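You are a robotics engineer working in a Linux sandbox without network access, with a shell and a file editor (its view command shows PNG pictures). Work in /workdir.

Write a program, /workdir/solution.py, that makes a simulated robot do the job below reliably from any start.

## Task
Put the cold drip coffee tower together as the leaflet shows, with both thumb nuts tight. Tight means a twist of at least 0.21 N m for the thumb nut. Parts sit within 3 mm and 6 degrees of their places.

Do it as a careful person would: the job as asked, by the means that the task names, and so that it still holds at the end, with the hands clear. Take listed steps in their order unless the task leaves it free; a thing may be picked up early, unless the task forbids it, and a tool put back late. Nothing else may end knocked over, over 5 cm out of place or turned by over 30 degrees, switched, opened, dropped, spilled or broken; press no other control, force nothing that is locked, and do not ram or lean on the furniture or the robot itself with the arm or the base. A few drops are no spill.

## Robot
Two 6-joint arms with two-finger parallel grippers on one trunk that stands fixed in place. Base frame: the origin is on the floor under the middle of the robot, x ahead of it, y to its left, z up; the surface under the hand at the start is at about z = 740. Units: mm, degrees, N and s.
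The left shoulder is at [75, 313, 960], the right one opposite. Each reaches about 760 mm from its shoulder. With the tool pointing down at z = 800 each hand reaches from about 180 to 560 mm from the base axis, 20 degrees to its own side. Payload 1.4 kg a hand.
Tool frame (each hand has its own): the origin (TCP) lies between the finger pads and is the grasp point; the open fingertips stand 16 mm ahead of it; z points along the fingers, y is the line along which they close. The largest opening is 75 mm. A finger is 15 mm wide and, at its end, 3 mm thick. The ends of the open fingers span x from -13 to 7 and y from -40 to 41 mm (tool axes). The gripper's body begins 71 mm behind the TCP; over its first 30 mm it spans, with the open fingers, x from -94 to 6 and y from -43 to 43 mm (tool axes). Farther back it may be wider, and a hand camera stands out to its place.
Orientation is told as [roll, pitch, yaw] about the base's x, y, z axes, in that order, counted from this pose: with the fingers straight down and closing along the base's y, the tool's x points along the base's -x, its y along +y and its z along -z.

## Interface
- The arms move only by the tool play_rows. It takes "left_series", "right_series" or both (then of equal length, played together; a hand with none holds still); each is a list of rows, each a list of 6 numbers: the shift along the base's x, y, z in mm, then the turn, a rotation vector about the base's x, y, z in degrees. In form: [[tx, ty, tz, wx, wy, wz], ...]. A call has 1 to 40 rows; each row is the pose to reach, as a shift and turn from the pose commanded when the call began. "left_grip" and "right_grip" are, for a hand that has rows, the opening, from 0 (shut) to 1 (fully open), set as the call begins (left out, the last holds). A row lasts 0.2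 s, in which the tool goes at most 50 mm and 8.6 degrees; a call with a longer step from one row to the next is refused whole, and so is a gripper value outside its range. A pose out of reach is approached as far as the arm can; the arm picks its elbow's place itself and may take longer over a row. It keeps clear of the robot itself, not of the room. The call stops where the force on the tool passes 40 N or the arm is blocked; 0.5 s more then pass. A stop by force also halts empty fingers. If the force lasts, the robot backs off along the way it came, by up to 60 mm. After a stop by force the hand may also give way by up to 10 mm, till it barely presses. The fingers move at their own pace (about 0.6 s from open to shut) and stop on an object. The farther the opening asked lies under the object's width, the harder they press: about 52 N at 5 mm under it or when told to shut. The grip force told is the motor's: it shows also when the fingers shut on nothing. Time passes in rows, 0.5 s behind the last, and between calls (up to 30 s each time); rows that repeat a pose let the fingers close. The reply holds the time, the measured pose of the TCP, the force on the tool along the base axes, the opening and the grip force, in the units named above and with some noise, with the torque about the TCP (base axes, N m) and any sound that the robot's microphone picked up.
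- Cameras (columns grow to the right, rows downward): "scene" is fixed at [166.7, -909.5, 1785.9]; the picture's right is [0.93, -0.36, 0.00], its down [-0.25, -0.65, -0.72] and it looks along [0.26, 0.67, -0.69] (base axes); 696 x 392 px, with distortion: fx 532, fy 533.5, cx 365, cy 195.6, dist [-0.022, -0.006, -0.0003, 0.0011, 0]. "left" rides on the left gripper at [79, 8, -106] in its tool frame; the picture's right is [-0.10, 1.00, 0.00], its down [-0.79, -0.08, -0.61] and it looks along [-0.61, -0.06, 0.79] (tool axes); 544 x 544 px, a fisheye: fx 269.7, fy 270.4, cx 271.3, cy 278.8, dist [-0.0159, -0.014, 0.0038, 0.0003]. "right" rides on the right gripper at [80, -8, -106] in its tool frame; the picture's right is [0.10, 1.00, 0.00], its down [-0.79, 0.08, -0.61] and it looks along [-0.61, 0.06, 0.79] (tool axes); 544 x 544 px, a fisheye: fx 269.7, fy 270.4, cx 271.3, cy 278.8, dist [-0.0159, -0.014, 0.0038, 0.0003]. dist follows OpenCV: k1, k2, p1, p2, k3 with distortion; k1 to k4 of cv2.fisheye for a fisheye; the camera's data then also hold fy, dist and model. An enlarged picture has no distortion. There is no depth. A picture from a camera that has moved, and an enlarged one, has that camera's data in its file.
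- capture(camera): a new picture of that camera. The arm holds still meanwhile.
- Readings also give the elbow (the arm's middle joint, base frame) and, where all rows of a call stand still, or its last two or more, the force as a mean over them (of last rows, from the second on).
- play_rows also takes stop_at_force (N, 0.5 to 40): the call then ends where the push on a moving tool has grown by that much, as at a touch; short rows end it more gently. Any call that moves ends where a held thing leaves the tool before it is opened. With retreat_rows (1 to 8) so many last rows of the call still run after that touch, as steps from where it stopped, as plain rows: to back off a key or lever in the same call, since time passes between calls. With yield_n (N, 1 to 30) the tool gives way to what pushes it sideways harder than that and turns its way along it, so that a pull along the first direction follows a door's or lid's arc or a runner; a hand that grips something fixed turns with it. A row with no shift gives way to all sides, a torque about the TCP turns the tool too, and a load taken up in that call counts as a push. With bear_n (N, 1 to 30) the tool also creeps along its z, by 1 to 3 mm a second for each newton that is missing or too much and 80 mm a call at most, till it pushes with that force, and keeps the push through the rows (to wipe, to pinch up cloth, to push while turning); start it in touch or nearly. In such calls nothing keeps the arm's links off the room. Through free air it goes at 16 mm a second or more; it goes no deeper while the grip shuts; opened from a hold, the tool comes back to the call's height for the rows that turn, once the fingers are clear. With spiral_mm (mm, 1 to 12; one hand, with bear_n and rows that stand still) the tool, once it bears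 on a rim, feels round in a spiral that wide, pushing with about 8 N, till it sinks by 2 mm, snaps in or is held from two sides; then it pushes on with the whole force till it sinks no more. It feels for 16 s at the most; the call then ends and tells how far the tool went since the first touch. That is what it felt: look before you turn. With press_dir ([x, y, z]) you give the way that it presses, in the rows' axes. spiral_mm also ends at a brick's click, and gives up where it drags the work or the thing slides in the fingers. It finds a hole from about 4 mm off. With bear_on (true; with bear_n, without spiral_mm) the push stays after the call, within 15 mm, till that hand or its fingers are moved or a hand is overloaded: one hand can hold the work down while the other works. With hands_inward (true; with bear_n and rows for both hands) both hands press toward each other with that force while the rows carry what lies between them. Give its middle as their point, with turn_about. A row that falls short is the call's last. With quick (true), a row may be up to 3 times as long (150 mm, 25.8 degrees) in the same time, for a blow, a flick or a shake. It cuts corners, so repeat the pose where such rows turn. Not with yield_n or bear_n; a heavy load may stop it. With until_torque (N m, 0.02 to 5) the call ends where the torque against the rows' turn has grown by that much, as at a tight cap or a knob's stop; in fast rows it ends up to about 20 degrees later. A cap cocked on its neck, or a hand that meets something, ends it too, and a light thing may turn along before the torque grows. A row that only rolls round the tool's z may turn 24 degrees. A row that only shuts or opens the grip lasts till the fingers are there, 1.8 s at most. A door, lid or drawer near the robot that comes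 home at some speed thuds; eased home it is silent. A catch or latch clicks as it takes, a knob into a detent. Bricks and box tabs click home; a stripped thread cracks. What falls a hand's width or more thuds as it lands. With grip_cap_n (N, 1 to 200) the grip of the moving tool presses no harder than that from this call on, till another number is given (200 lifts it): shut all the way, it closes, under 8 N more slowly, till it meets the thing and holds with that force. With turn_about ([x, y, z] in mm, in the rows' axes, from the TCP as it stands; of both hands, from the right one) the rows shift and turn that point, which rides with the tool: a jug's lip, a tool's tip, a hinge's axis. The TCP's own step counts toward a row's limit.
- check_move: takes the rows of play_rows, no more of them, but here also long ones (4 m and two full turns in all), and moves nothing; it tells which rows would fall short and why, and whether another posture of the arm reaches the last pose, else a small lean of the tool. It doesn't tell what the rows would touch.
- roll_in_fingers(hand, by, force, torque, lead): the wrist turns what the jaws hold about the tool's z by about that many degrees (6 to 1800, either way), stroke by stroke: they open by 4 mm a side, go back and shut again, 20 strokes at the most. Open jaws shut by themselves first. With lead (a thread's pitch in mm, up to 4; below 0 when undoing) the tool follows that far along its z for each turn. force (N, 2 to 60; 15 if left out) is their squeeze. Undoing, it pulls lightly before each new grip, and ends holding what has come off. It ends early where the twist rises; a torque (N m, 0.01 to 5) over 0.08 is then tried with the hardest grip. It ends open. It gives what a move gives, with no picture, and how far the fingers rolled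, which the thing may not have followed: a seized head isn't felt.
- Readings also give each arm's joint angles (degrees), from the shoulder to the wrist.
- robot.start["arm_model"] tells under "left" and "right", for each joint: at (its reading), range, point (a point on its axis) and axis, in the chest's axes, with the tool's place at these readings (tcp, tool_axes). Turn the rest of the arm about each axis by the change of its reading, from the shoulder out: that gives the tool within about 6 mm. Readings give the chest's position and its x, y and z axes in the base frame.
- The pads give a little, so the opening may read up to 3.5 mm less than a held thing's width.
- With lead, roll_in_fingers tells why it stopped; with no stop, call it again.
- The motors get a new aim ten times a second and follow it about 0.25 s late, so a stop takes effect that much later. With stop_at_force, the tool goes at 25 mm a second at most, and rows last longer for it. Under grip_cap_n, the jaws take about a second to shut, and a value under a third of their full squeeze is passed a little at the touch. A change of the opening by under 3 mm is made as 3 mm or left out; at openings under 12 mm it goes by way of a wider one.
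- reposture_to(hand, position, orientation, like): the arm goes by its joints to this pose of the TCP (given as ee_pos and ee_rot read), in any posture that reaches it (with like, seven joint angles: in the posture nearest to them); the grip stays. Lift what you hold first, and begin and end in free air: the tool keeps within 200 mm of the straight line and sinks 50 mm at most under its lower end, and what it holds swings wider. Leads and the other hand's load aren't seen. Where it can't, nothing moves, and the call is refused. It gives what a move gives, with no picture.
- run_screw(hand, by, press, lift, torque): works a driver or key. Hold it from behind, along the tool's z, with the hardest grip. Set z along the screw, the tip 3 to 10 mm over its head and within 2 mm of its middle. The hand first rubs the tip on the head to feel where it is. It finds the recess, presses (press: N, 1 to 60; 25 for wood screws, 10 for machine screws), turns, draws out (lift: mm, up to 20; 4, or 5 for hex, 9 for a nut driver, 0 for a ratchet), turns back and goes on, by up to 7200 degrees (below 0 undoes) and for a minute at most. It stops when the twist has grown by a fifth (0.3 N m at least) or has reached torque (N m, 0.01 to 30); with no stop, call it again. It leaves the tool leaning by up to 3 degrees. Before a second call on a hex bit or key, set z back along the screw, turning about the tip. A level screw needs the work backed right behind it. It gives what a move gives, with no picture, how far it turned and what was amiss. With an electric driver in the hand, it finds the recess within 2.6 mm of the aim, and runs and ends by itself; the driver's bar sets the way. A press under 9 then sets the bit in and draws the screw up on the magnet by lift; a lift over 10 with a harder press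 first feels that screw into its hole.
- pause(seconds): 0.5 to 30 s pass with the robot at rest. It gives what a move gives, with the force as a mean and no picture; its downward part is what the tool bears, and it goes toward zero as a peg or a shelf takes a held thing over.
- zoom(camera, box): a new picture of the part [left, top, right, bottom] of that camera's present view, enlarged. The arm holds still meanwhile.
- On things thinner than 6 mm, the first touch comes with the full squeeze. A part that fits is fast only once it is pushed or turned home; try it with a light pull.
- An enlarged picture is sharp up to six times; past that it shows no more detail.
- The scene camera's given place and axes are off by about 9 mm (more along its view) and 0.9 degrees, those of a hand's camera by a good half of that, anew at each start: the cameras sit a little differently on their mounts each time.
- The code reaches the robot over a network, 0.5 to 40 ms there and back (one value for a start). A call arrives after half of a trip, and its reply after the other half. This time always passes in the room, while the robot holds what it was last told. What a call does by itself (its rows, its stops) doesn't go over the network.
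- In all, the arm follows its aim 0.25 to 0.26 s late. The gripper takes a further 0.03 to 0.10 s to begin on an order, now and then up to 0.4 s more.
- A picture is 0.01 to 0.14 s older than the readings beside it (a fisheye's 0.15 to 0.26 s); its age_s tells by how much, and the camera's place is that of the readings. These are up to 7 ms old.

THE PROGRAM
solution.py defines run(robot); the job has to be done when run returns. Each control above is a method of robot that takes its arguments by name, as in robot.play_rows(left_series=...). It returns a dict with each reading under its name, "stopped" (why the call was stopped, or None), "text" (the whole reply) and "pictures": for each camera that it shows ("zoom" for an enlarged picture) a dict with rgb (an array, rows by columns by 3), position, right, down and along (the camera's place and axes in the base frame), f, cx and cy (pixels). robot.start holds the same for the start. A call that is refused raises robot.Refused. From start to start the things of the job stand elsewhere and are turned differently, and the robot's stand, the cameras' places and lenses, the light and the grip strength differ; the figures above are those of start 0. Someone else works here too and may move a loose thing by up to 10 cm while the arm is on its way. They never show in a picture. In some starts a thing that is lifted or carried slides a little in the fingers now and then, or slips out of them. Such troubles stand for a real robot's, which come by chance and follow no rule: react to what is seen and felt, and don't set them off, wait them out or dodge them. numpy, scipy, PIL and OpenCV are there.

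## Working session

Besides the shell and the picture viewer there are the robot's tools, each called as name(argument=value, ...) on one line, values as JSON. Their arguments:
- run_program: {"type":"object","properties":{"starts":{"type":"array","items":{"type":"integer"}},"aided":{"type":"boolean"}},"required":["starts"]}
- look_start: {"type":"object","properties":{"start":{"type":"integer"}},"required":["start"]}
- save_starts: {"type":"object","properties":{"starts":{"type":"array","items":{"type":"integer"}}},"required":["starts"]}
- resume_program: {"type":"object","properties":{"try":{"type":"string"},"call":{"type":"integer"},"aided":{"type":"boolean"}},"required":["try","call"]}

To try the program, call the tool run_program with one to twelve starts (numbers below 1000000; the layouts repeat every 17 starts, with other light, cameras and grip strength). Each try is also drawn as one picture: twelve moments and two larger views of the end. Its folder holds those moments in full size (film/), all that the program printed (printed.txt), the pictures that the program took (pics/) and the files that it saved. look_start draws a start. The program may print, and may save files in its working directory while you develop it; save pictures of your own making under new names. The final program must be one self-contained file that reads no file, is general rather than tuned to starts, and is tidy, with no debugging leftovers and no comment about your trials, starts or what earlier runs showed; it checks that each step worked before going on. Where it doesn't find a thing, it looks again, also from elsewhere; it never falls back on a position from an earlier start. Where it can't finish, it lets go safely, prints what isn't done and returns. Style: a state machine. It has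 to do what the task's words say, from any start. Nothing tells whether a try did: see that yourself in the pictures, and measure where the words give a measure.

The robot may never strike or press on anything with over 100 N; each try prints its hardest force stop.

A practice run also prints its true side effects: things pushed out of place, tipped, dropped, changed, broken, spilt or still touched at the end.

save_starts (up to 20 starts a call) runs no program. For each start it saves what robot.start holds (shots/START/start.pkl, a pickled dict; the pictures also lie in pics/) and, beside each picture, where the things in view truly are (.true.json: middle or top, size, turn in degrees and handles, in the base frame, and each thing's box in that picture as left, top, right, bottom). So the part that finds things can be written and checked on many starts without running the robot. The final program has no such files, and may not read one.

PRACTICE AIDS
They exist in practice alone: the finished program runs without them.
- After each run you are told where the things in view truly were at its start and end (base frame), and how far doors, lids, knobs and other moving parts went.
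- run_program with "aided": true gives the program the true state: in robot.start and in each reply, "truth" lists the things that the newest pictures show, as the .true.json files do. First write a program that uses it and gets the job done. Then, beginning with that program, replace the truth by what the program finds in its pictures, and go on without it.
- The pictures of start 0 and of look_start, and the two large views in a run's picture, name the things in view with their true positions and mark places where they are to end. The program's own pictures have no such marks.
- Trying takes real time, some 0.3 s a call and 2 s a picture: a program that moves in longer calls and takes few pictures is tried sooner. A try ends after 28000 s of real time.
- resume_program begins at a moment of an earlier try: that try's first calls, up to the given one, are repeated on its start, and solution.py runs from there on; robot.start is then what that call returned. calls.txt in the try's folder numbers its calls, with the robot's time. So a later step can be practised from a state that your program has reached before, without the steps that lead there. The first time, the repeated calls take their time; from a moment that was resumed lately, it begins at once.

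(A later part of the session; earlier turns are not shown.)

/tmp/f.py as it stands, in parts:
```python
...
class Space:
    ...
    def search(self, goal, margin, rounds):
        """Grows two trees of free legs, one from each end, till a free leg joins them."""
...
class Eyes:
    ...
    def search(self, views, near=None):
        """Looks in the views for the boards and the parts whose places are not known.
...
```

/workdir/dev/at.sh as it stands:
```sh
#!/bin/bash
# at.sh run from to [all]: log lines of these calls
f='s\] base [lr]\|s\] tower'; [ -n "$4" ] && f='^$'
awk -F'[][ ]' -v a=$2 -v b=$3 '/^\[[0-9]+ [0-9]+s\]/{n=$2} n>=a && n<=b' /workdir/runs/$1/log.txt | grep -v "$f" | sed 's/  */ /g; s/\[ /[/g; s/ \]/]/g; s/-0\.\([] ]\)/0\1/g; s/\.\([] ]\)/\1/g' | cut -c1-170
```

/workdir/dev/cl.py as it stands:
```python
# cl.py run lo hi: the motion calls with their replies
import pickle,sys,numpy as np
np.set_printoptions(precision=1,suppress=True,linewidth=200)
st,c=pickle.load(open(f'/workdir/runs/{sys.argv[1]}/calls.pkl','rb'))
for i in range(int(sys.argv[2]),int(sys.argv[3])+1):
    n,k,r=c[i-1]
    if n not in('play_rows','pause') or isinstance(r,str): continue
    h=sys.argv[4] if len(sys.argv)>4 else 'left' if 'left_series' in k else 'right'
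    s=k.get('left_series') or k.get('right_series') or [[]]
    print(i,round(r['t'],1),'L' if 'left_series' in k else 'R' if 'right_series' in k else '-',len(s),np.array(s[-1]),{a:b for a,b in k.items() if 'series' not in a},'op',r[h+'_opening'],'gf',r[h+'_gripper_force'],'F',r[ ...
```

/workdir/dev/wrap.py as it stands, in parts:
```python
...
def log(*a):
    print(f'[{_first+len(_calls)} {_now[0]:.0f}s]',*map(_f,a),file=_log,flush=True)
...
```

```bash
cd /workdir && python3 - <<'E'
import re,glob
for d in sorted(glob.glob('runs/049_*')):
    cur=None
    for l in open(d+'/log.txt'):
        l=l.strip()
        if 'X begin' in l:
            if cur: print(cur)
            cur=d[-2:]+' '+l.split(']')[0][1:].split()[0]+' '+l.split('X begin')[1]
        elif cur and re.search(r'\] gripped',l): cur+=' | g'+l.split('gripped')[1][:22]
        elif cur and re.search(r'\] held',l): cur+=' | h'+l.split(']')[3]
        elif cur and re.search(r'\] released',l): cur+=' | r'+l.split('released')[1][:22]
        elif cur and ('X ok' in l or 'X FAIL' in l): cur+=' | '+l.split('X ')[1]
        elif cur and 'rocked' in l: cur+=' ROCK'
    print(cur)
E
cat src/55_grips.py | sed -n 1,140p
```

```text
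60 117  22 8.0 2 120.0 | g 26.4 [ 0.3  0.5  0.3  | h [-0.1  1.  -0.3 -0.1 -0.1 | r 14.4 [ 0.9 -0.2 -0.5  ROCK | ok 26.4 26.4
60 138  36 4.0 2 120.0 | g 27.2 [ 1.  -0.5  0.2  | FAIL the shelf has slipped out of the fingers
60 175  36 15.0 0 45.0 | g 35.2 [ 1.4  0.1 -0.3  | FAIL the fingers have missed the shelf
60 210  36 4.0 0 0.0 | g 29.2 [ 0.7 -0.3  1.1  | h [ 0.5  0.1 -0.9 -1.6  0.2 | r 11.6 [ 1.5 -0.8 -1.4  | ok 29.2 29.6
60 228  36 8.0 -2 45.0 | g 28.8 [ 1.2 -0.5  0.8  | h [ 1.8  1.2 -0.7 -1.3 -2.2 | r 14.4 [ 1.1 -0.5 -1.5  | ok 29.2 29.2
60 249  36 4.0 -2 30.0 | g 24.0 [ 3.  -0.2  0.8  | h [ 2.4  0.6 -0.7  0.2 -0.4 | r 12.8 [ 0.3  0.1 -0.7  | ok 24.0 24.8
60 269  22 4.0 -2 120.0 | g 24.4 [ 0.6  0.9  0.4  | h [-0.4  0.4 -0.7 -0.3 -0.  | r 12.8 [ 1.7 -0.5 -0.8  | ok 24.4 24.8
60 291  30 15.0 0 30.0 | g 27.2 [ 1.6 -0.9  0.3  | h [ 0.9 -0.1 -0.8 -1.  -0.5 | r 12.8 [ 0.4 -0.5 -0.8  | ok 27.2 27.6
60 309  30 4.0 -2 120.0 | g 25.2 [ 1.8  0.3  0.6  | h [ 0.3 -0.5 -0.3  0.1  0.1 | r 14.0 [ 0.4  0.4 -1.4  | ok 25.6 26.0
60 328  36 15.0 2 45.0 | g 28.8 [ 1.7 -0.1  0.2  | h [ 4.1 -2.4 -0.8 -2.  -2.2 | r 14.8 [ 1.1 -0.2 -1.2  | ok 29.2 29.2
60 348  22 15.0 0 135.0 | g 28.8 [ 0.4  0.1 -0.1  | h [ 0.1 -0.9 -1.  -0.  -0.1 | r 13.6 [ 1.9 -0.5 -0.1  | ok 28.8 28.8
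60 369  30 4.0 0 90.0 | g 29.2 [ 3.   0.4  0.6  | h [ 4.6 -1.5  0.2 -0.5 -0.9 | r 11.2 [ 0.5  0.5 -0.6  | ok 29.2 29.2
60 388  36 8.0 0 45.0 | g 28.8 [ 0.1 -0.5  0.4  | h [ 1.7 -0.8 -0.8 -1.8 -1.8 | r 14.4 [-0.8 -0.5 -1.3  | ok 29.2 29.6
60 409  22 15.0 2 135.0 | g 28.8 [ 0.4 -0.2  0.2  | h [ 0.1  0.8 -0.6  0.   0.  | r 14.0 [-0.   0.7 -0.3  | ok 28.8 28.8
60 428  22 4.0 0 90.0 | g 28.8 [ 2.   1.4  0.3  | h [ 0.8  1.1 -1.2 -0.2  0.1 | r 14.0 [-1.6  0.2 -0.5  | ok 28.8 28.8
60 448  36 8.0 2 120.0 | g 27.2 [ 1.8 -0.8  0.5  | FAIL the shelf has slipped out of the fingers
60 483  22 4.0 2 105.0 | g 26.8 [ 0.9  0.8  0.4  | h [ 0.2 -0.2 -1.   0.2 -0.2 | r 12.0 [ 1.3 -0.  -0.4  | ok 26.8 26.8
60 502  30 15.0 -2 105.0 | g 27.2 [ 1.5  0.2  0.4  | h [-0.3 -0.6 -1.3  0.1 -1.4 | r 12.4 [ 0.2 -0.  -0.8  | ok 27.2 27.6
60 520  30 8.0 2 105.0 | g 27.2 [ 1.8 -0.1 -0.2  | h [ 5.  -1.3 -2.3 -0.6 -0.8 | r 12.4 [-0.1  0.3  0.   | ok 27.2 27.2
60 540  36 15.0 -2 105.0 | g 26.8 [ 1.7  0.2  0.8  | h [ 0.4 -0.3 -1.5  1.6 -3.2 | r 12.4 [ 1.4 -1.   0.5  | ok 26.8 28.0
60 562  30 4.0 2 105.0 | FAIL the shelf is not where it was
60 590  30 8.0 0 75.0 | g 27.2 [ 1.3  0.1  0.1  | h [ 0.5 -0.9 -0.8 -0.2 -0.6 | r 12.0 [ 0.9 -0.2 -0.6  | ok 27.2 27.2
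60 608  30 8.0 -2 75.0 | g 26.4 [ 2.6 -0.2  0.5  | h [ 0.5 -0.1 -1.3 -1.  -0.8 | r 12.8 [-2.9  0.4 -1.8  | ok 26.8 27.6
60 632  22 8.0 -2 75.0 | g 26.4 [ 2.9 -0.6  0.7  | h [ 1.  -0.4  0.2 -0.1  0.1 | r 14.8 [-2.8  0.6 -0.8  | ok 26.4 26.4
63 117  22 15.0 2 120.0 | g 25.9 [0.1 0.5 0.2 0.2 | h [ 0.2  0.6 -0.4 -0.1  0.  | r 14.2 [ 0.2  0.  -0.6  | ok 26.0 26.2
66 115  22 15.0 2 120.0 | g 25.3 [ 1.1 -0.2  0.2  | h [ 0.7 -0.  -0.8  0.1 -0.  | r 13.6 [ 0.3  0.9 -0.7  | ok 25.3 25.5
70 117  36 4.0 2 75.0 | g 27.8 [ 2.6 -1.8  1.1  | h [-8.5  2.1 -9.   5.3 20.4 | r 12.2 [-0.3 -0.2 -2.5  | ok 30.2 30.2
70 137  30 15.0 -2 75.0 | g 26.0 [ 0.5 -0.8  0.1  | h [-0.1 -0.1 -1.4  0.4  0.1 | r 13.0 [ 0.2 -0.6 -0.7  | ok 26.0 26.5
70 154  30 4.0 2 90.0 | g 29.0 [ 0.6 -0.7  0.1  | h [ 3.2 -1.5 -1.3  0.6 -0.4 | r 14.0 [ 0.8 -0.1 -0.7  | ok 29.0 29.0
70 173  30 4.0 0 75.0 | g 27.0 [ 0.  -0.1  0.1  | h [ 0.3  0.6 -1.2 -0.7 -1.  | r 12.4 [ 0.3 -0.2 -0.6  | ok 27.0 27.4
85 117  22 15.0 0 120.0 | g 26.9 [0.6 1.2 0.5 0.1 | h [-0.4  0.5 -0.7  0.1  0.4 | r 13.0 [ 2.6 -0.4 -1.   | ok 27.0 27.2
# ----------------------------------------------------------------------------------------------
# Grips, and choosing one that suits both the place where a thing is and where it is to go.
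# ----------------------------------------------------------------------------------------------

Grip = namedtuple("Grip", "name pose width opening retreat cost")
Goal = namedtuple("Goal", "pose lift arms grips cost then", defaults=(40.0, None, None, 0.0, None))
Move = namedtuple("Move", "cost arm grip take put goal")
HOOK_OPENING = 34.0


def grip_at(shape, point, course, pitch, width, cost, ahead=10.0, spare=22.0):
    """A grip with the shape's point between the pads, so far ahead of the tool's origin.

    Its retreat is the shift, in the tool's axes, that takes the open fingers clear of the thing.
    """
    tool = pose(facing(course, pitch), point) @ shift(0, 0, -ahead)
    x, y, z = apply(inverse(tool), shape.skin).T
    between = (x > -25) & (x < 10) & (np.abs(y) < width / 2 + 1)
    return Grip((pitch, ahead, width), tool, width, min(width + spare, FULL_OPENING),
                UP * (z[between].min() - FINGER_TIP - 6), cost)


def grip_in_hole(course, pitch):
    """The fingertips spread in the middle hole of a shelf."""
    axes = facing(course, pitch)
    corners = np.array([[6, 0, FINGER_TIP], [-5, 0, FINGER_TIP]]) @ axes.T
    forward = hinge(course, 2)[:, 0]
    tool = pose(axes, -corners[0] + UP * 2.5
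                + forward * np.interp(pitch, [0, 20, 45, 60], [-9, -4.5, 1.5, 6]))
    return Grip((course, pitch), tool, 26.5, 13.0, axes.T @ UP * 22, ((pitch - 17) / 14) ** 2)


def hook(course, pitch, roll):
    """The hand lies on its side, and its lower finger dips into the middle hole of a shelf."""
    axes = facing(course, pitch) @ hinge(roll, 2)
    corners = grid([-5, 6], np.array([-1, 1]) * (HOOK_OPENING / 2 + 3), [FINGER_TIP]) @ axes.T
    tool = pose(axes, -corners[corners[:, 2].argmin()] + UP * 3.5 - 4 * hinge(course, 2)[:, 0])
    return Grip((pitch, roll), tool, HOOK_OPENING, HOOK_OPENING, axes.T @ UP * 20, pitch / 5)


def grips_across(shape, height, width, pitches, best, ahead=10.0, cost=0.0):
    """Grips across a round thing, without those in which it would touch the hand's body."""
    grips = [grip_at(shape, UP * height, 0, pitch, width, cost + min(abs(pitch - best) / 30, 2), ahead)
             for pitch in pitches]
    return [grip for grip in grips if apply(inverse(grip.pose), shape.skin)[:, 2].min() > -41
            or shape is SLEEVE]


GRIPS = {
    SLEEVE: (grips_across(SLEEVE, 68, 20, range(0, 81, 8), 56, 3)
             + grips_across(SLEEVE, 68, 20, np.r_[-120:-50:15, 40:121:10], 56, 11, 1.5)),
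    CARAFE: (grips_across(CARAFE, 46, 56, range(-30, 61, 10), 30, 5)
             + grips_across(CARAFE, 32, 56, np.r_[-120:-40:15, 60:226:15], 30, 4)),
    CUP: (grips_across(CUP, 42, 52, range(-30, 111, 10), 35, 5)
          + grips_across(CUP, 38, 52, np.r_[-120:-40:15, 120:226:15], 35, 5)
          + grips_across(CUP, 7, 37, range(100, 131, 5), 35, 9, 2.0)),
    TANK: (grips_across(TANK, 56, 56, range(-30, 101, 10), 45, 5)
           + grips_across(TANK, 40, 56, np.r_[-120:-40:15, 105:226:15], 45, 6)
           + grips_across(TANK, 7, 37, range(120, 146, 5), 45, 9, 6.0)),
    SIEVE: (grips_across(SIEVE, 42, 14, range(-30, 61, 10), 30, 9)
            + grips_across(SIEVE, 40, 14, np.r_[-135:-40:15, 45:136:15], 30, 13, 1.0)),
    LID: (grips_across(LID, 24, 18, range(-20, 71, 10), 45)
          + grips_across(LID, 9.5, 57.5, range(-165, 181, 15), 30, 11, 2.0)),
    NUT: (grips_across(NUT, 11, 27.5, [10, 25, 40, -35, -20, -5, 46, 55], 25)
          + grips_across(NUT, 9, 27.5, range(75, 316, 15), 15, 12)),
    SHELF: [grip_in_hole(*row) for row in grid(range(0, 180, 15), [12, 22, 30, 36, 42, 46])],
}

# The tilts at which a thing may be set down on its way, what that costs, and how it then rests.
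RESTS = {
    SLEEVE: [(90, 1, 90), (0, 6, 0)],
    CARAFE: [(0, 0, 0), (15, 3, 0), (90, 3, 90), (105, 5, 90)],
    CUP: [(0, 0, 0), (70, 2, 70), (102, 5, 70)],
    TANK: [(0, 0, 0), (90, 3, 90)],
    SIEVE: [(0, 0, 0), (30, 3, 0), (109, 3, 109)],
    LID: [(0, 0, 0), (35, 3, 0), (70, 5, 0), (145, 3, 145)],
    NUT: [(0, 0, 0), (15, 2, 0), (90, 3, 90), (105, 5, 90)],
    SHELF: [(0, 0, 0)],
}


@lru_cache(maxsize=None)
def turns_of(shape):
    """The turns that leave a shape as it is."""
    turns = spin(np.arange(0, 360, 10 if shape.round else 180))
    if shape is SLEEVE:
        return np.vstack([turns, turns @ nudged(np.eye(4), [0, 0, 0, 180, 0, 0], shape.middle)])
    return turns


def looking(tool, grip):
    """The pose from which the hand has a last look before it takes this grip."""
    return raised(drawn_back(tool @ shift(grip.retreat), 10), 15)


def on_table(shape, spot, axes):
    """The pose of a shape, turned to these axes, that touches the table with its middle over the spot."""
    return pose(axes, spot - axes @ shape.middle * [1, 1, 0] - UP * (shape.skin @ axes[2]).min())


def lying(shape, spot, course, tilt):
    return on_table(shape, spot, hinge(course, 2) @ hinge(tilt, 1))


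def strain(joints):
    """Grows as the joints come near the ends of their ranges."""
    room = np.minimum(joints - JOINT_LOW, JOINT_HIGH - joints)
    crooked = ((joints[..., 4] / 70) ** 2 + (joints[..., 5] / 130) ** 2
               + (np.maximum(85 - joints[..., 2], 0) / 30) ** 2)
    return np.where(room.min(-1) > 1, (6 / (room.clip(0) + 3)).sum(-1) + crooked, np.inf)


class Planner:
    SETTING_DOWN = 12.0

    def __init__(self, room):
        self.room = room

    def way_to(self, arm, thing, grip, goal, space):
        """The cheapest pose of the hand for a grip on the thing at a goal, and its cost."""
        tools = goal.pose @ turns_of(thing.shape) @ grip.pose
        lowest = apply(tools, np.vstack(hand_pieces(round(grip.opening))))[..., 2].min(1)
        tools = tools[(lowest > TABLE - 0.6) & (np.abs(tools[:, 2, 1]) < 0.75) & (tools[:, 2, 2] < 0.1)]
        tools = tools[joint_room(arm.solve(tools)) > 1] if len(tools) else tools
        if len(tools) == 0:
            return np.inf, None
        ways = np.stack([tools, tools @ shift(grip.retreat * 0.7), looking(tools, grip)]
                        + [raised(tools, goal.lift * share) for share in (0.33, 0.66, 1)], 1)
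        joints = arm.solve(ways)
        costs, best = strain(joints).max(1) + 30 * tools[:, 2, 1] ** 4, (np.inf, None)
        for i in np.argsort(costs):
            if costs[i] + 1 >= best[0]:
                break
            gap = min(3 * self.room.tip_height(tools[i], grip) + 4, 12)
            for opening, rows in ((grip.opening, joints[i, :3]), (grip.width, joints[i, 3:])):
                gap = min(gap, space(arm, opening).gaps(rows).min()) if gap > 2 else gap
            if gap > 2 and costs[i] + 12 / gap < best[0]:
                best = costs[i] + 12 / gap, tools[i]
        return best
```

```bash
cd /workdir && bash dev/at.sh 049_start60 132 139 all | cut -c1-200; python3 dev/cl.py 049_start60 133 138; grep -h "let go" runs/049_start60/log.txt | cut -c1-90 | head -30; cat src/90_job.py
```

```text
[132 95s] held [0.84] [0.81] [-0.1 1 -0.3 -0.1 -0.1] [0 0 0] 26.4
[135 100s] released 14.4 [0.9 -0.2 -0.5 0 -0.3 0]
[136 102s] let go [3.5 -1.2 11.3 -0.3 -1 0.1]
[138 106s] rocked [0.4 -2.6 2.4 0.2 0.1 -0.1] [-0.3 0.2 0.3]
[138 106s] X ok 26.4 26.4
[138 106s] X begin 36 4.0 2 120.0
[139 107s] got clear left 9.53 24.74
133 97.0 L 6 [  2.9  -5.  -17.6  -0.1  -0.6  -0.1] {} op 26.4 gf 0.2 F [-0.3, 0.5, -0.1]  
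134 98.3 L 4 [-2.4  2.8 -5.   0.2  0.6 -0.3] {} op 26.4 gf 0.0 F [0.4, -1.0, 1.9]  
135 100.0 L 2 [0. 0. 0. 0. 0. 0.] {'left_grip': 0.17333333333333334} op 14.4 gf 0.1 F [-2.0, 1.3, 1.6]  
136 101.5 L 5 [ 0.1  0.9 27.3  0.  -0.2  0.1] {'grip_cap_n': 200} op 14.4 gf 0.1 F [-0.1, 0.0, -1.0]  
137 102.7 L 2 [0. 0. 0. 0. 0. 0.] {'left_grip': 0.013333333333333334} op 0.0 gf 40.3 F [1.5, -1.2, -0.1]  
138 105.6 L 12 [ 0.  0.  0. -0.  0. -0.] {} op 0.0 gf 40.1 F [-0.3, 0.2, 0.3]  
[136 102s] let go [ 3.5 -1.2 11.3 -0.3 -1.   0.1]
[228 217s] let go [ 1.5  0.6  6.7 -0.  -1.   0.2]
[249 260s] let go [ 3.8  0.7  8.9  0.1 -0.8  0.1]
[269 301s] let go [ 3.7 -0.4  8.  -0.1 -0.8 -0.1]
[291 348s] let go [ 3.5 -1.4  7.5 -0.3 -0.7 -0.2]
[309 389s] let go [ 2.5 -0.1  6.8  0.1 -0.4  0.1]
[328 431s] let go [ 2.1 -0.4  5.7 -0.3 -0.4 -0.1]
[348 475s] let go [ 2.4 -0.8  7.1 -0.  -0.7 -0.1]
[369 519s] let go [ 0.7 -0.3  5.2 -0.1 -0.5  0. ]
[388 560s] let go [ 0.5  0.1  5.1 -0.4 -0.3 -0.4]
[409 603s] let go [ 3.1  0.6  3.2 -0.  -0.5  0.1]
[428 645s] let go [ 2.4 -1.9  4.  -0.6 -0.5  0.2]
[448 686s] let go [ 1.6 -0.7  4.5 -0.2 -0.6  0.2]
[502 760s] let go [ 1.8 -1.5  4.1 -0.3 -0.8  0.2]
[520 799s] let go [ 0.3 -1.3  4.9  0.2 -0.5  0. ]
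[540 839s] let go [ 1.9 -1.3  4.7 -0.4 -0.7  0.2]
[562 884s] let go [ 0.7  0.7  4.2  0.1 -0.4  0. ]
[608 941s] let go [ 2.3 -0.3  6.9 -0.  -0.7  0. ]
[632 988s] let go [ 3.1 -2.3  5.5 -0.1 -0.9 -0.1]
[651 1028s] let go [ 4.1 -0.3  7.1 -0.3 -1.  -0. ]
# ----------------------------------------------------------------------------------------------
# The job, as a state machine.
# ----------------------------------------------------------------------------------------------

# The leaflet's order. A part sits at (+-x, 0, z) on the last one of its support's shape, and has
# to be let down from `entry` over that place.
Step = namedtuple("Step", "shape support x z entry")
STEPS = [
    Step(CARAFE, BASE, 0, PLATE, 7.4),
    *[Step(SLEEVE, BASE, ROD_X, PLATE, 204)] * 2,
    Step(SHELF, BASE, 0, 108, 118),
    Step(CUP, SHELF, 0, -10, SPIGOT),
    Step(SIEVE, CUP, 0, 26, 30),
    *[Step(SLEEVE, BASE, ROD_X, 120, 106)] * 2,
    Step(SHELF, BASE, 0, 206, 20),
    *[Step(NUT, BASE, ROD_X, 218, 8)] * 2,
    Step(TANK, SHELF, 0, -10, SPIGOT),
    Step(LID, TANK, 0, 77, 5),
]

# Where a hand looks from: x, y, z, course and pitch.
OVER_MIDDLE, BESIDE_TOWER = (345, 110, 1020, -15, 20), (290, 150, 1040, -35, 30)
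OVER_TABLE = [OVER_MIDDLE, (480, 170, 1010, 20, 20), (470, 450, 1000, -20, 20), PARKING]
MOST_SETBACKS, MOST_MOVES, MOST_SEARCHES, MOST_PULLS, MOST_STROKES = 12, 12, 5, 7, 45


class State(Enum):
    SURVEY = auto()
    CHOOSE = auto()
    FIND_BASE = auto()
    SEARCH = auto()
    SLIDE_BASE = auto()
    DRAG = auto()
    TAKE = auto()
    SET_DOWN = auto()
    LINE_UP = auto()
    INSERT = auto()
    START_NUT = auto()
    RUN_NUT_DOWN = auto()
    TIGHTEN_NUT = auto()
    CHECK = auto()
    RESEAT = auto()
    RECOVER = auto()
    GIVE_UP = auto()
    FINISH = auto()
    END = auto()


class Job:
    """Each state is a method of the same name, which gives the next state."""

    def __init__(self, robot):
        self.robot, self.arms = robot, [Arm(robot, "left"), Arm(robot, "right")]
        self.room = Room(self.arms)
        self.eyes, self.planner = Eyes(self.room), Planner(self.room)
        self.hands = Hands(self.room, self.eyes)
        self.mover, self.turner = BaseMover(self.room, self.hands), NutTurner(self.room, self.hands)
        self.state, self.trouble, self.tower = State.SURVEY, None, [self.room.base]
        self.pulls, self.leeway = 0, 1.0
        self.begin_step()

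    def begin_step(self):
        self.thing = self.move = self.offset = self.place = None
        self.on_seat = self.in_doubt = self.resisted = self.tight = False
        self.setbacks = self.moves = self.searches = self.line_ups = self.insertions = self.strokes = 0
        self.watchers = []

    def run(self):
        while self.state is not State.END:
            log('--', self.state.name)
            checkpoint(self)
            try:
                self.state = getattr(self, self.state.name.lower())()
            except (Setback, self.robot.Refused, np.linalg.LinAlgError, ValueError) as trouble:
                log('SETBACK', repr(trouble), traceback.format_exc() if not isinstance(trouble, Setback) else '')
                self.trouble, self.setbacks = trouble, self.setbacks + 1
                self.state = {State.GIVE_UP: State.FINISH, State.FINISH: State.END}.get(
                    self.state, State.RECOVER if self.setbacks <= MOST_SETBACKS else State.GIVE_UP)
        for step in STEPS[len(self.tower) - 1:]:
            print(f"Not done: {step.shape.name} ({self.trouble})")

    @property
    def step(self):
        return STEPS[len(self.tower) - 1]

    @property
    def support(self):
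        return [thing for thing in self.tower if thing.shape is self.step.support][-1]

    @property
    def seat(self):
        return self.support.pose @ shift(self.offset)

    def goals(self):
        """The free places of this step."""
        step, goals = self.step, []
        for x in sorted({step.x, -step.x}):
            goal = Goal(self.support.pose @ shift(x, 0, step.z), step.entry + 22)
            if step.shape is NUT:
                nearest = min(self.arms, key=lambda arm: norm(arm.stand - goal.pose[:3, 3]))
                goal = goal._replace(arms=[nearest], grips=GRIPS[NUT][:3])
            if all(norm(thing.pose[:3, 3] - goal.pose[:3, 3]) > 20 for thing in self.tower
                   if thing.shape is step.shape):
                goals.append(goal)
        return goals

    # Looking

    def survey(self):
        """Looks over the whole table. The base also tells how the arms' readings err."""
        eyes, views, first_time = self.eyes, [], self.room.base.pose is None
        for arm in self.arms if first_time else []:
            self.hands.go(arm, pose(facing(0, 20), arm.tool[:3, 3] * [1, 1, 0] + [10, 0, 1025]))
        for arm in self.arms:
            points = grid(spaced(290, 790, 20), spaced(60, 560, 20) * arm.side, [750, 800])
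            sighted = not first_time
            for place in OVER_TABLE:
                if not arm.held and self.hands.visit(arm, stance(arm, *place)):
                    views.append(eyes.view_of_table(arm, points))
                    if first_time and place is OVER_MIDDLE:
                        eyes.sight_fingers(views[-1])
                    if not sighted or (first_time and place is PARKING):
                        sighted = eyes.search_base(views[-1])
        if eyes.base.lost:
            raise Setback("the base is not to be seen")
        eyes.search(views)
        return State.CHOOSE

    def find_base(self):
        hands = self.hands
        for arm in self.arms:
            hands.back_off(arm, raised(hands.over_tower(arm, arm.tool), 20 * bool(arm.held)))
        for arm in sorted(self.arms, key=lambda arm: -arm.side * arm.tool[1, 3]):
            hands.park(arm)
        for arm in self.arms:
            for place in [BESIDE_TOWER, PARKING, *OVER_TABLE[:2]][:1 if arm.held else None]:
                if (hands.visit(arm, hands.over_tower(arm, stance(arm, *place)))
                        and self.eyes.search_base(View(arm))):
                    break
            hands.park(arm)
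        if self.room.base.lost:
            raise Setback("the base is not to be seen")
        return State.CHOOSE

    def misses_something(self):
        """The boards matter only while the base may still have to be slid past them."""
        return (any(thing.lost for thing in self.room.things)
                or (len(self.room.boards) < BOARDS and len(self.tower) == 1))

    def search(self):
        """Looks for lost things: where they were last, then all over, then part by part."""
        self.searches += 1
        last_seen = [thing.middle for thing in self.room.things if thing.lost and thing.pose is not None]
        if self.searches in (1, 4) and last_seen:
            regions = [(centre, 135 + 15 * self.searches) for centre in last_seen]
        elif self.searches == 2 and last_seen:
            return State.SURVEY
        else:
            regions = [(centre, 170) for centre in grid([600, 340], [-330, 0, 330], [TABLE])]
            regions.sort(key=lambda region: sum(norm(region[0] - centre) for centre in last_seen))
        for centre, radius in regions:
            centre = np.r_[centre[:2], TABLE + 20]
            views = self.hands.views_around(centre, radius - 30)
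            if views:
                self.eyes.search(views, (centre, radius + 30))
            if not self.misses_something():
                self.searches = 0
                break
        return State.CHOOSE

    # Deciding

    def choose(self):
        room = self.room
        if len(self.tower) > len(STEPS):
            return State.FINISH
        if room.base.lost:
            return State.SURVEY if room.base.pose is None else State.FIND_BASE
        if any(arm.held for arm in self.arms):
            return self.choose_for_held()
        if self.on_seat:
            return State.CHECK
        if self.misses_something() and self.searches < MOST_SEARCHES:
            return State.SEARCH
        leeway = self.leeway + (0 if len(self.tower) == 1 else 1.8)
        if (all(thing.shape is not SHELF for thing in self.tower) and self.pulls < MOST_PULLS
                and self.mover.misplacement() > leeway):
            found = self.moves < 4 and self.planner.aside(self.mover.in_the_way(), self.mover.lane())
            return self.begin_move(*found) if found else State.SLIDE_BASE
        things = [thing for thing in room.loose(self.step.shape) if not thing.lost]
        found = self.next_move(things)
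        if found:
            return self.begin_move(*found)
        if things and self.setbacks < 2:
            things[0].lost = True
            raise Setback(f"no grip on the {self.step.shape.name} is free")
        self.trouble = "it is out of reach" if things else "it is not to be found"
        return State.GIVE_UP

    def next_move(self, things):
        """A thing and a move that get this step further. The thing last handled comes first."""
        goals, planner = self.goals(), self.planner
        for some in ([thing for thing in things if thing is self.thing], things):
            for plan in (planner.straight_or_drag, planner.by_rests):
                moves = [(thing, move) for thing in some for move in [plan(thing, goals)] if move]
                if moves:
                    return min(moves, key=lambda pair: pair[1].cost)
        return next(filter(None, map(planner.make_room, things)), None)

    def begin_move(self, thing, move):
        self.thing, self.move, self.moves = thing, move, self.moves + 1
        if self.moves > MOST_MOVES:
            self.trouble = "it does not get to its place"
            return State.GIVE_UP
        return State.DRAG if move.grip.opening == move.grip.width else State.TAKE

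    def choose_for_held(self):
        """After a setback: another go at the thing's place, or else back to the table."""
        arm, planner = self.move.arm, self.planner
        move = None
        if self.move.goal.then is None and self.line_ups < 3:
            move = planner.carry_on(arm, self.goals())
        move = move or planner.put_away(arm)
        if move is None:
            self.trouble = "there is no place to set it down"
            return State.GIVE_UP
        self.move = move
        return State.LINE_UP if move.goal.then is None else State.SET_DOWN

    # Moving things

    def slide_base(self):
        pull = self.mover.next_pull()
        if pull is None:
            self.leeway = self.mover.misplacement() + 0.2
            return State.CHOOSE
        self.pulls, self.leeway = self.pulls + 1, self.leeway + 0.12
        self.mover.pull(*pull)
        return State.FIND_BASE

    def drag(self):
        log('drag', self.thing.middle, self.move.grip.name, self.move.goal.pose[:3, 3])
        self.thing.failed_grips = []
        self.hands.drag(self.thing, self.move)
        return State.CHOOSE

    def take(self):
        thing, move, self.line_ups = self.thing, self.move, 0
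        log('move', thing.shape.name, move.cost, thing.middle, thing.tilt, 'to', move.goal.pose[:3, 3],
            angle_between(move.goal.pose[:3, 2], UP), move.goal.then is not None)
        depth = self.support.pose[2, 3] + self.step.z + self.step.entry - thing.pose[2, 3]
        aside = norm((thing.pose - move.goal.pose)[:2, 3])
        entered = (move.goal.then is None and 1 < depth < self.step.entry + 6
                   and aside < (9 if thing.shape in (SLEEVE, SHELF) else 3.5))
        lift = 42 if thing.in_tower is None else max(depth + 15, 20)
        thing.failed_grips.append((move.arm, move.grip.name))
        self.hands.take(thing, move, 0 if entered else lift)
        thing.failed_grips.pop()
        self.on_seat = False
        if move.goal.then is not None:
            return State.SET_DOWN
        if entered:
            self.offset, self.place = apply(inverse(self.support.pose), move.goal.pose[:3, 3]), move.goal.pose
            return State.INSERT
        return State.LINE_UP

    def set_down(self):
        thing, move = self.thing, self.move
        self.hands.set_down(move.arm, move.put @ inverse(move.grip.pose))
        thing.pose, thing.failed_grips = move.goal.then, []
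        thing.lost = not np.allclose(move.goal.then, move.goal.pose)
        return State.CHOOSE

    def line_up(self):
        thing, move, hands, arm = self.thing, self.move, self.hands, self.move.arm
        self.line_ups += 1
        self.offset = apply(inverse(self.support.pose), move.goal.pose[:3, 3]).round(1)
        tools = [move.put @ inverse(move.grip.pose) @ inverse(thing.in_hand)]
        if thing.shape is NUT:
            tools = some_of(self.turner.stroke_from(arm, tools[0], self.seat[:3, 3])[1:]) or tools
        ready, tools = raised(tools[0], move.goal.lift), tools + [raised(tools[0], move.goal.lift / 2)]
        above = hands.over_tower(arm, ready)
        if above[2, 3] > ready[2, 3] + 15 and joint_room(arm.solve(above)) > 2:
            hands.go(arm, above, then=tools)
            self.eyes.view_of_tower(arm)
        hands.go(arm, ready, then=tools)
        self.watchers = hands.watch_work(arm, arm.tool @ thing.in_hand, [thing, self.room.base, self.support])
        self.place = hands.line_up(arm, self.watchers, self.support, self.offset, self.step.entry + 6)
        return State.START_NUT if thing.shape is NUT else State.INSERT

    def insert(self):
        arm, hands, entry = self.move.arm, self.hands, self.step.entry
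        self.on_seat = True
        arrived = hands.lower(arm, self.place, entry, min(3 + 8 * self.insertions, 27))
        self.insertions += 1
        if not arrived and entry - hands.height_over(arm, self.place)[2] < 14:
            raise Setback(f"the {self.thing.shape.name} does not go in")
        hands.let_go(arm)
        return State.CHECK

    def start_nut(self):
        self.on_seat, self.resisted, self.tight = True, False, False
        if not self.turner.start(self.move.arm, self.place):
            raise Setback("the thumb nut has not caught the thread")
        return State.CHECK

    def run_nut_down(self):
        arm, seat = self.move.arm, self.place[:3, 3]
        stroke = self.turner.stroke(arm, seat)
        if len(stroke) < 12:
            self.trouble = "the arm cannot turn it there"
            return State.GIVE_UP
        if norm(difference(stroke, arm.tool) * [1, 1, 0.5, 1, 1, 1]).min() > 12:
            self.hands.back_off(arm, raised(arm.tool, 25))
            self.hands.go(arm, raised(stroke[0], 25), NUT_OPENING, some_of(stroke))
            self.watchers = self.hands.watch_work(arm, self.seat, [self.thing, self.room.base])
        for _ in range(3):
            self.strokes += 1
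            if self.strokes > MOST_STROKES:
                self.trouble = "it does not screw down"
                return State.GIVE_UP
            self.resisted = not self.turner.run_down(arm, seat)
            if self.resisted:
                break
        return State.CHECK

    def tighten_nut(self):
        self.tight = self.turner.tighten(self.move.arm, self.place[:3, 3])
        self.resisted = False
        return State.CHECK

    # Checking

    def check(self):
        """Looks whether the thing that was let go of is on its seat; if it seems not, looks again."""
        thing, step, arm, hands = self.thing, self.step, self.move.arm, self.hands
        skip = [thing, self.room.base, self.support]
        self.room.put_on_tower(thing, thing.pose)
        if not self.watchers:
            hands.watch(arm, apply(self.seat, thing.shape.skin[::5]), skip)
            self.watchers = hands.watch_work(arm, self.seat, skip)
        views = self.eyes.views_of_tower(self.watchers)
        fit = self.eyes.measure_over(views, thing, self.seat, step.entry)
        off, tilt = apply(inverse(self.seat), fit.pose[:3, 3]), angle_between(fit.pose[:3, 2], UP)
        log('check', thing.shape.name, fit.quality, off, tilt)
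        seen, play = fit.quality > PLAIN_FIT, 1.8 if thing.shape is SLEEVE else 1.0
        seated = thing.shape is NUT or max(off[2] / 2.3, tilt / 4, norm(off[:2]) / 4.5) < play
        self.in_doubt = not (seen and seated) and not self.in_doubt
        if self.in_doubt:
            self.watchers = []
            return State.CHECK
        if not seen:
            thing.lost, thing.in_tower, self.on_seat = True, None, False
            raise Setback(f"the {thing.shape.name} is not to be seen on the tower")
        self.room.put_on_tower(thing, fit.pose)
        if not seated:
            return State.RESEAT
        if thing.shape is NUT and not self.tight:
            self.place = arm.tool @ inverse(views[0].tool) @ self.seat
            if self.resisted and off[2] > 2:
                self.turner.alarm = min(self.turner.alarm + 0.03, 0.22)
            return State.TIGHTEN_NUT if self.resisted and off[2] <= 2 else State.RUN_NUT_DOWN
        self.room.put_on_tower(thing, nearest_turn(thing.shape, self.seat, thing.pose))
        thing.fitted = True
        if thing.shape in (SLEEVE, SHELF):
            self.eyes.frame = self.eyes.frame.joined(thing.shape, self.offset)
        if thing.shape is NUT:
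            arm.slide(raised(arm.tool, 25))
        self.tower.append(thing)
        self.begin_step()
        return State.CHOOSE

    # Trouble, and the end

    def reseat(self):
        """Plans a new grip on a thing that is on the tower but not on its seat."""
        thing, goals = self.thing, self.goals()
        move = self.planner.straight(thing, goals) or self.planner.by_rests(thing, goals)
        if not move:
            raise Setback(f"the {thing.shape.name} is not seated")
        return self.begin_move(thing, move)

    def recover(self):
        """Brings the hands into the clear, with whatever they still hold."""
        reply = self.robot.pause(seconds=0.5)
        self.watchers = []
        for arm in self.arms:
            arm.read(reply)
            if norm(arm.lag[:3]) > 25:
                arm.slide(arm.tool, 0.5, lag=pushing(0))
            if arm.held and not arm.has_hold:
                thing, arm.squeezing = arm.held, False
                self.hands.forget_held(arm)
                thing.lost = True
                self.on_seat |= (self.move.goal.then is None and self.offset is not None
                                 and norm((thing.pose - self.seat)[:2, 3]) < 25)
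                arm.grip(thing.grip.opening, grip_cap_n=200)
                self.hands.back_off(arm, arm.tool @ shift(thing.grip.retreat))
            elif arm.held and self.on_seat:
                height = self.step.entry + 12 - self.hands.height_over(arm, self.place)[2]
                arm.grip(0 if arm.squeezing else None, grip_cap_n=200)
                self.hands.back_off(arm, raised(arm.tool, max(height, 0)))
                self.on_seat = False
            elif arm.squeezing and not arm.held:
                arm.grip(arm.opening + 22, grip_cap_n=200)
                self.hands.back_off(arm, drawn_back(arm.tool, 28))
            arm.claims = []
        return State.CHOOSE

    def give_up(self):
        """Sets down what is held, or lets go of it where it is supported."""
        for arm in self.arms:
            if arm.held:
                move = None if self.on_seat else self.planner.put_away(arm)
                if move:
                    self.hands.set_down(arm, move.put @ inverse(move.grip.pose))
                else:
                    self.hands.let_go(arm)
        return State.FINISH

    def finish(self):
        for arm in sorted(self.arms, key=lambda arm: -arm.side * arm.tool[1, 3]):
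            if arm.held or arm.squeezing:
                arm.held = None
                arm.grip(arm.opening + 22, grip_cap_n=200)
            self.hands.park(arm)
        return State.END


def run(robot):
    Job(robot).run()
```

```bash
cd /workdir && cat src/60_eyes.py
```

```text
# ----------------------------------------------------------------------------------------------
# Looking: keeps the room's things and the arms' errors up to date.
# ----------------------------------------------------------------------------------------------

PLAIN_FIT = 0.45  # the quality below which a fit is not believed
TILE = 130


def centred(thing):
    """A held thing's pose in the hand; the flat pads bring a round one's axis into their middle."""
    if not thing.shape.round:
        return thing.in_hand
    axis, grip = thing.in_hand[:3, 2], UP * inverse(thing.in_hand)[2, 3]
    step = np.r_[-apply(thing.in_hand, grip) * EY, turn_vector(turn_onto(axis, axis * [1, 0, 1]))]
    return nudged(thing.in_hand, step, grip)


class Eyes:
    def __init__(self, room):
        self.room, self.base, self.calibration = room, room.base, Calibration(room.arms)
        self.frame = BASE  # the base with the sleeves and shelves that are on it
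        self.pushed = 500.0  # how far the base may have been moved since it was last seen

    def others(self, thing):
        """Shapes and poses of all that may stand in front of the thing."""
        held = [(arm.held, arm.tool @ arm.held.in_hand) for arm in self.room.arms if arm.held]
        standing = [(other, other.pose) for other in self.room.standing()
                    if not (thing is self.base and other.fitted and other.shape in (SLEEVE, SHELF))]
        return [(other.shape, place) for other, place in standing + held if other is not thing]

    def sight_fingers(self, view):
        shape = finger_shape(view.opening)
        for side in (1, -1):
            view.enlarge(apply(view.tool, shape.skin[shape.skin[:, 1] * side > 0]), 16)
        steps = grid(spaced(-9, 9, 1), spaced(-9, 9, 1), spaced(-8, 8, 2)) @ view.camera[:3, :3].T
        places, support = view.match(shape, view.tool, np.hstack([steps, 0 * steps]), 0.7)
        fit = view.fit(shape, places[support.argmax()], (2.5, 1.5, 1, 0.7), view.tool,
                       within(8, 0.3))
        log('fingers', view.arm.name, fit.quality, difference(fit.pose, view.tool))
        if fit.quality > 0.6:
            self.calibration.add(view, shape, fit)
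        return fit.quality > 0.6

    @staticmethod
    def view_of_table(arm, points):
        """A view with enlarged tiles wherever it shows some of the points."""
        view = View(arm)
        pixels = view.pixels(points)
        tiles, counts = np.unique(pixels[view.whole.shows(pixels)] // TILE, axis=0, return_counts=True)
        for tile in tiles[counts > 6]:
            view.enlarge_box(*(tile * TILE - 4), *(tile * TILE + TILE + 4))
        return view

    def search(self, views, near=None):
        """Looks in the views for the boards and the parts whose places are not known.

        Their twins are looked for again as well, so that none is taken for another.
        """
        room = self.room
        shapes = [shape for shape in dict.fromkeys(PARTS) if any(thing.lost for thing in room.loose(shape))]
        twins = [thing for thing in room.lying_about() if thing.shape in shapes
                 and (near is None or norm(thing.middle - near[0]) < near[1] + 120)]
        known = [(thing.shape, thing.pose) for thing in room.standing(twins) if thing.shape is not PEG]
        for view in views:
            view.locate()
        if len(room.boards) < BOARDS:
            search = Search(views, room.floor, known + [(BOARD, board) for board in room.boards])
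            room.boards += [place for _, place in search.find(BOARD, BOARDS - len(room.boards))]
            log('boards', *[np.r_[b[:2, 3], heading(b[:3, 0])] for b in room.boards])
        search = Search(views, room.surface, known)
        for shape in shapes:
            things = [thing for thing in room.loose(shape) if thing.lost or thing in twins]
            for _, place in search.find(shape, len(things), near):
                thing = self.owner(things, apply(place, shape.middle))
                if thing:
                    things.remove(thing)
                    log('found' if thing.lost else 'again', shape.name, _, apply(place, shape.middle), angle_between(place[:3, 2], UP))
                    self.note_find(thing, place)

    @staticmethod
    def owner(things, middle):
        """Which of these like things a find is: one that is known to be about there, else a lost one."""
        def distance(thing):
            return 1e4 if thing.pose is None else norm(thing.middle - middle)

        return min((thing for thing in things if thing.lost or distance(thing) < 35),
                   key=distance, default=None)

    def note_find(self, thing, place):
        shape = thing.shape
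        if shape in (SLEEVE, SHELF) and place[2, 2] < 0:
            place = nudged(place, np.r_[0, 0, 0, 180 * place[:3, 0]], shape.middle)
        if shape is SLEEVE and place[2, 2] > 0.9:
            for peg in self.room.loose(PEG):
                peg.pose = place if norm((peg.pose - place)[:2, 3]) < 35 else peg.pose
            if thing.pose is None:
                self.room.things.append(Thing(PEG, place))
        thing.pose, thing.lost = self.room.unsunk(shape, place), False

    @staticmethod
    def base_by_colour(finder):
        """Fits of the bare base, for a view whose direction may be some degrees off."""
        view, leans = finder.view, grid([0], [0], [0], *[spaced(-6, 6, 0.6)] * 2, spaced(-3, 3, 1))
        fits = [view.fit(BASE, guess, (16, 10, 6), guess, within([40, 40, 15], [2.5, 2.5, 10]))
                for seeds in finder.patches(BASE, None)
                for guess in finder.guesses(BASE, seeds, resting_ways(BASE, False))]
        for count in (len(fits), 2):
            ranked = sorted(fits, key=lambda fit: -finder.merit(BASE, fit))
            fits = []
            for place in distinct(BASE, [fit.pose for fit in ranked], 2, count):
                places, support = view.match(BASE, place, leans, 1.0, UP * PLATE)
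                fits += [view.fit(BASE, start, (6, 4, 3, 2))
                         for start in distinct(BASE, places[np.argsort(-support)[:60]], 2.5, 3)]
        return fits

    def tower_by_edges(self, view):
        """Fits of the tower all around its last place."""
        last, guesses, fits = self.base.pose, [], []
        steps = grid(*[spaced(-18, 18, 4)] * 2, [0], [0], [0], spaced(-6, 6, 3))
        for step in grid(*[spaced(-120, 120, 40)] * 2, [0], [0], [0], spaced(-90, 75, 15)):
            if norm(step[:2]) < 130:
                places, support = view.match(self.frame, nudged(last, step), steps, 1.6)
                guesses.append((support.max(), places[support.argmax()]))
        for guess in distinct(BASE, [place for _, place in sorted(guesses, key=first)[::-1]], 10, 8):
            self.room.move_tower(guess)
            view.in_front = self.others(self.base)
            fits.append(view.fit(self.frame, guess, (8, 6, 4, 3, 2), guess, within([9, 9, 4], [1, 1, 4])))
        self.room.move_tower(last)
        return fits

    def search_base(self, view):
        """Looks for the lost base in a view. Tells whether it is there."""
        finder = Finder(view, self.room.floor, [])
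        built = any(thing.fitted for thing in self.room.things)
        best = max(self.tower_by_edges(view) if built else self.base_by_colour(finder),
                   key=lambda fit: finder.merit(BASE, fit), default=None)
        log('search base', view.arm.name, best and finder.merit(BASE, best))
        if best is None or finder.merit(BASE, best) < 0.85 * GOOD_FIT:
            return False
        if built:
            self.room.move_tower(best.pose)
            view.in_front = self.others(self.base)
        self.enlarge_base(view, best.pose)
        fit = view.fit(self.frame, best.pose, (3, 2, 1.2, 1))
        if fit.quality < (PLAIN_FIT if built else GOOD_FIT):
            return False
        self.learn_from_base(view, fit)
        return True

    @staticmethod
    def enlarge_base(view, place):
        view.enlarge(apply(place, BASE.skin[BASE.skin[:, 2] < PLATE + 8]))
        for x in (-ROD_X, ROD_X):
            view.enlarge(apply(place, [[x, 0, ROD_TOP + 6], [x, 0, ROD_TOP - 70]]), 14)

    def lose_base(self):
        self.base.lost, self.pushed = True, 500.0

    def learn_from_base(self, view, fit):
        base, calibration = self.base, self.calibration
        base.pose, base.lost = fit.pose if base.pose is None else base.pose, False
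        fit = fit._replace(pose=nearest_turn(BASE, fit.pose, base.pose))
        if self.pushed:
            calibration.new_station(fit.pose, self.pushed)
        self.pushed = 0.0
        calibration.add(view, BASE, fit)
        self.room.move_tower(calibration.base())
        log('base', view.arm.name, fit.quality, fit.in_sight, calibration.stations[-1],
            difference(view.camera @ calibration.sightings[-1][5], base.pose, UP * ROD_TOP))

    def view_of_tower(self, arm):
        """A view whose place is worked out from the tower that it shows."""
        view, base = View(arm), self.base
        fit = self.refit_near(view, base, 5, 0.5)
        if fit.quality < PLAIN_FIT + 0.12:
            slides = grid(*[spaced(-24, 24, 2.5)] * 2, [-3, 0, 3], [0], [0], spaced(-12, 12, 1.5))
            slid = self.refit(view, base, base.pose, within([20, 20, 5], [0.7, 0.7, 8]), slides)
            fit = max(fit, slid, self.refit_near(view, base, 13, 1), key=lambda fit: fit.quality)
        log('tower', arm.name, fit.quality, fit.in_sight, difference(fit.pose, base.pose, UP * 200))
        if fit.quality < PLAIN_FIT:
            self.lose_base()
            raise Setback("the tower is not where it was")
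        if norm(difference(fit.pose, base.pose, BASE.middle)[[0, 1, 5]]) > 6:
            self.pushed = 10.0
        seen = view.to_camera @ fit.pose
        self.learn_from_base(view, fit)
        weight = trust(BASE, view, fit)
        left = difference(view.camera @ seen, base.pose, BASE.middle)
        step = np.linalg.solve(weight + within(1.2, 0.3), weight @ left)
        view.locate(base.pose @ inverse(nudged(base.pose, step, BASE.middle)))
        return view

    def views_of_tower(self, arms):
        """A view by each arm. All are placed by the tower as the first arm sees it."""
        sights = [(self.view_of_tower(arm), self.base.pose) for arm in arms[::-1]][::-1]
        for view, tower in sights:
            view.locate(self.base.pose @ inverse(tower) @ view.correction)
        return [view for view, _ in sights]

    def refit(self, view, thing, expected, known, steps=None, about=None):
        """Fits a thing near where it is expected, starting also from the best of these steps."""
        shape = self.frame if thing is self.base else thing.shape
        view.in_front, starts = self.others(thing), [expected]

        def merit(fit):
            off = difference(nearest_turn(shape, fit.pose, expected), expected, shape.middle)
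            return fit.quality - 0.03 * np.log1p(off @ known @ off)

        if steps is not None:
            places, support = view.match(shape, expected, steps, 1.0, about)
            starts += distinct(shape, places[np.argsort(-support)[:80]], 3.5, 5)
            fits = [view.fit(shape, start, (4, 2.5, 1.5), expected, known) for start in starts]
            starts = distinct(shape, [fit.pose for fit in sorted(fits, key=merit)[::-1]], 1, 3)
        if thing is self.base:
            self.enlarge_base(view, starts[0])
        else:
            view.enlarge(apply(starts[0], shape.skin), 8)
        return max((view.fit(shape, start, (2.5, 1.5, 1, 0.7), expected, known)
                    for start in starts + [expected] * (steps is not None)), key=merit)

    def refit_near(self, view, thing, doubt, lean):
        """Fits a thing that is within about doubt mm and lean degrees of its last known pose."""
        shape, steps = thing.shape, None
        if doubt > 2:
            steps = grid(*[spaced(-doubt, doubt, 1.6)] * 2, spaced(-doubt, doubt, 5), [0], [0],
                         [0] if shape.round else np.linspace(-1, 1, 5) * doubt * 40 / shape.radius)
            steps[:, :3] = steps[:, :3] @ turn_onto(UP, unit(thing.middle - view.eye)).T
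        return self.refit(view, thing, thing.pose, within(doubt, [lean, lean, max(lean, doubt / 2)]), steps)

    def measure(self, views, thing, doubt, lean):
        return fused(thing.shape, views, [self.refit_near(view, thing, doubt, lean) for view in views])

    def measure_over(self, views, thing, seat, height):
        """Fits a thing that should be on its seat, but may have stuck up to so high over it."""
        seat = nearest_turn(thing.shape, seat, thing.pose)
        steps = grid(*[[-1.7, 0, 1.7]] * 2, spaced(-2, height + 4, 2), [0], [0], [0])
        known = within([2.5, 2.5, 6], [3, 3, 2])
        fits = [self.refit(view, thing, seat, known, steps) for view in views]
        log('over', [f.quality for f in fits], [f.in_sight for f in fits],
            *[difference(f.pose, seat)[:5] for f in fits])
        return fused(thing.shape, views, fits)

    def fit_held(self, view, holder, slide, swing):
        """Fits what the hand of the view `holder` holds, which may have slid and swung so far."""
        thing, axes = holder.arm.held, holder.tool[:3, :3]
        aside = 0.4 if view is holder and thing.shape.round else 2.0
        slides = spaced(-slide, slide, 1.7)
        swings = spaced(-swing, swing, max(90 / thing.shape.radius, swing / 12))
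        steps = grid(slides, [0] if aside < 1 else [-1.7, 0, 1.7], slides, [0], swings, [0])
        known = within([slide / 2 + 1, aside, slide / 2 + 1], [aside, swing / 2 + 1, aside], axes)
        return self.refit(view, thing, holder.tool @ centred(thing), known,
                          steps @ np.kron(np.eye(2), axes.T), inverse(thing.in_hand)[:3, 3])

    def measure_held(self, views, settled):
        """Finds how the first view's hand holds its thing. Tells whether that could be seen."""
        tool, thing = views[0].tool, views[0].arm.held
        fits = []
        for view in views:
            tried = []
            enough = PLAIN_FIT + (0.05 if fits and fits[0].quality > PLAIN_FIT + 0.2 else 0.15)
            for slide, swing in [(1.7, 2), (7, 10), (13, 24)][0 if settled else 1:]:
                if all(fit.quality < enough for fit in tried):
                    tried.append(self.fit_held(view, views[0], slide, swing))
            fits.append(max(tried, key=lambda fit: fit.quality))
        fit, expected = fused(thing.shape, views, fits), tool @ thing.in_hand
        log('held', [f.quality for f in fits], [f.in_sight for f in fits], difference(fit.pose, expected)[:5],
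            *[difference(f.pose, fit.pose)[:3] for f in fits], views[0].opening)
        if fit.quality > PLAIN_FIT:
            thing.in_hand = inverse(tool) @ nearest_turn(thing.shape, fit.pose, expected)
        return fit.quality > PLAIN_FIT
```

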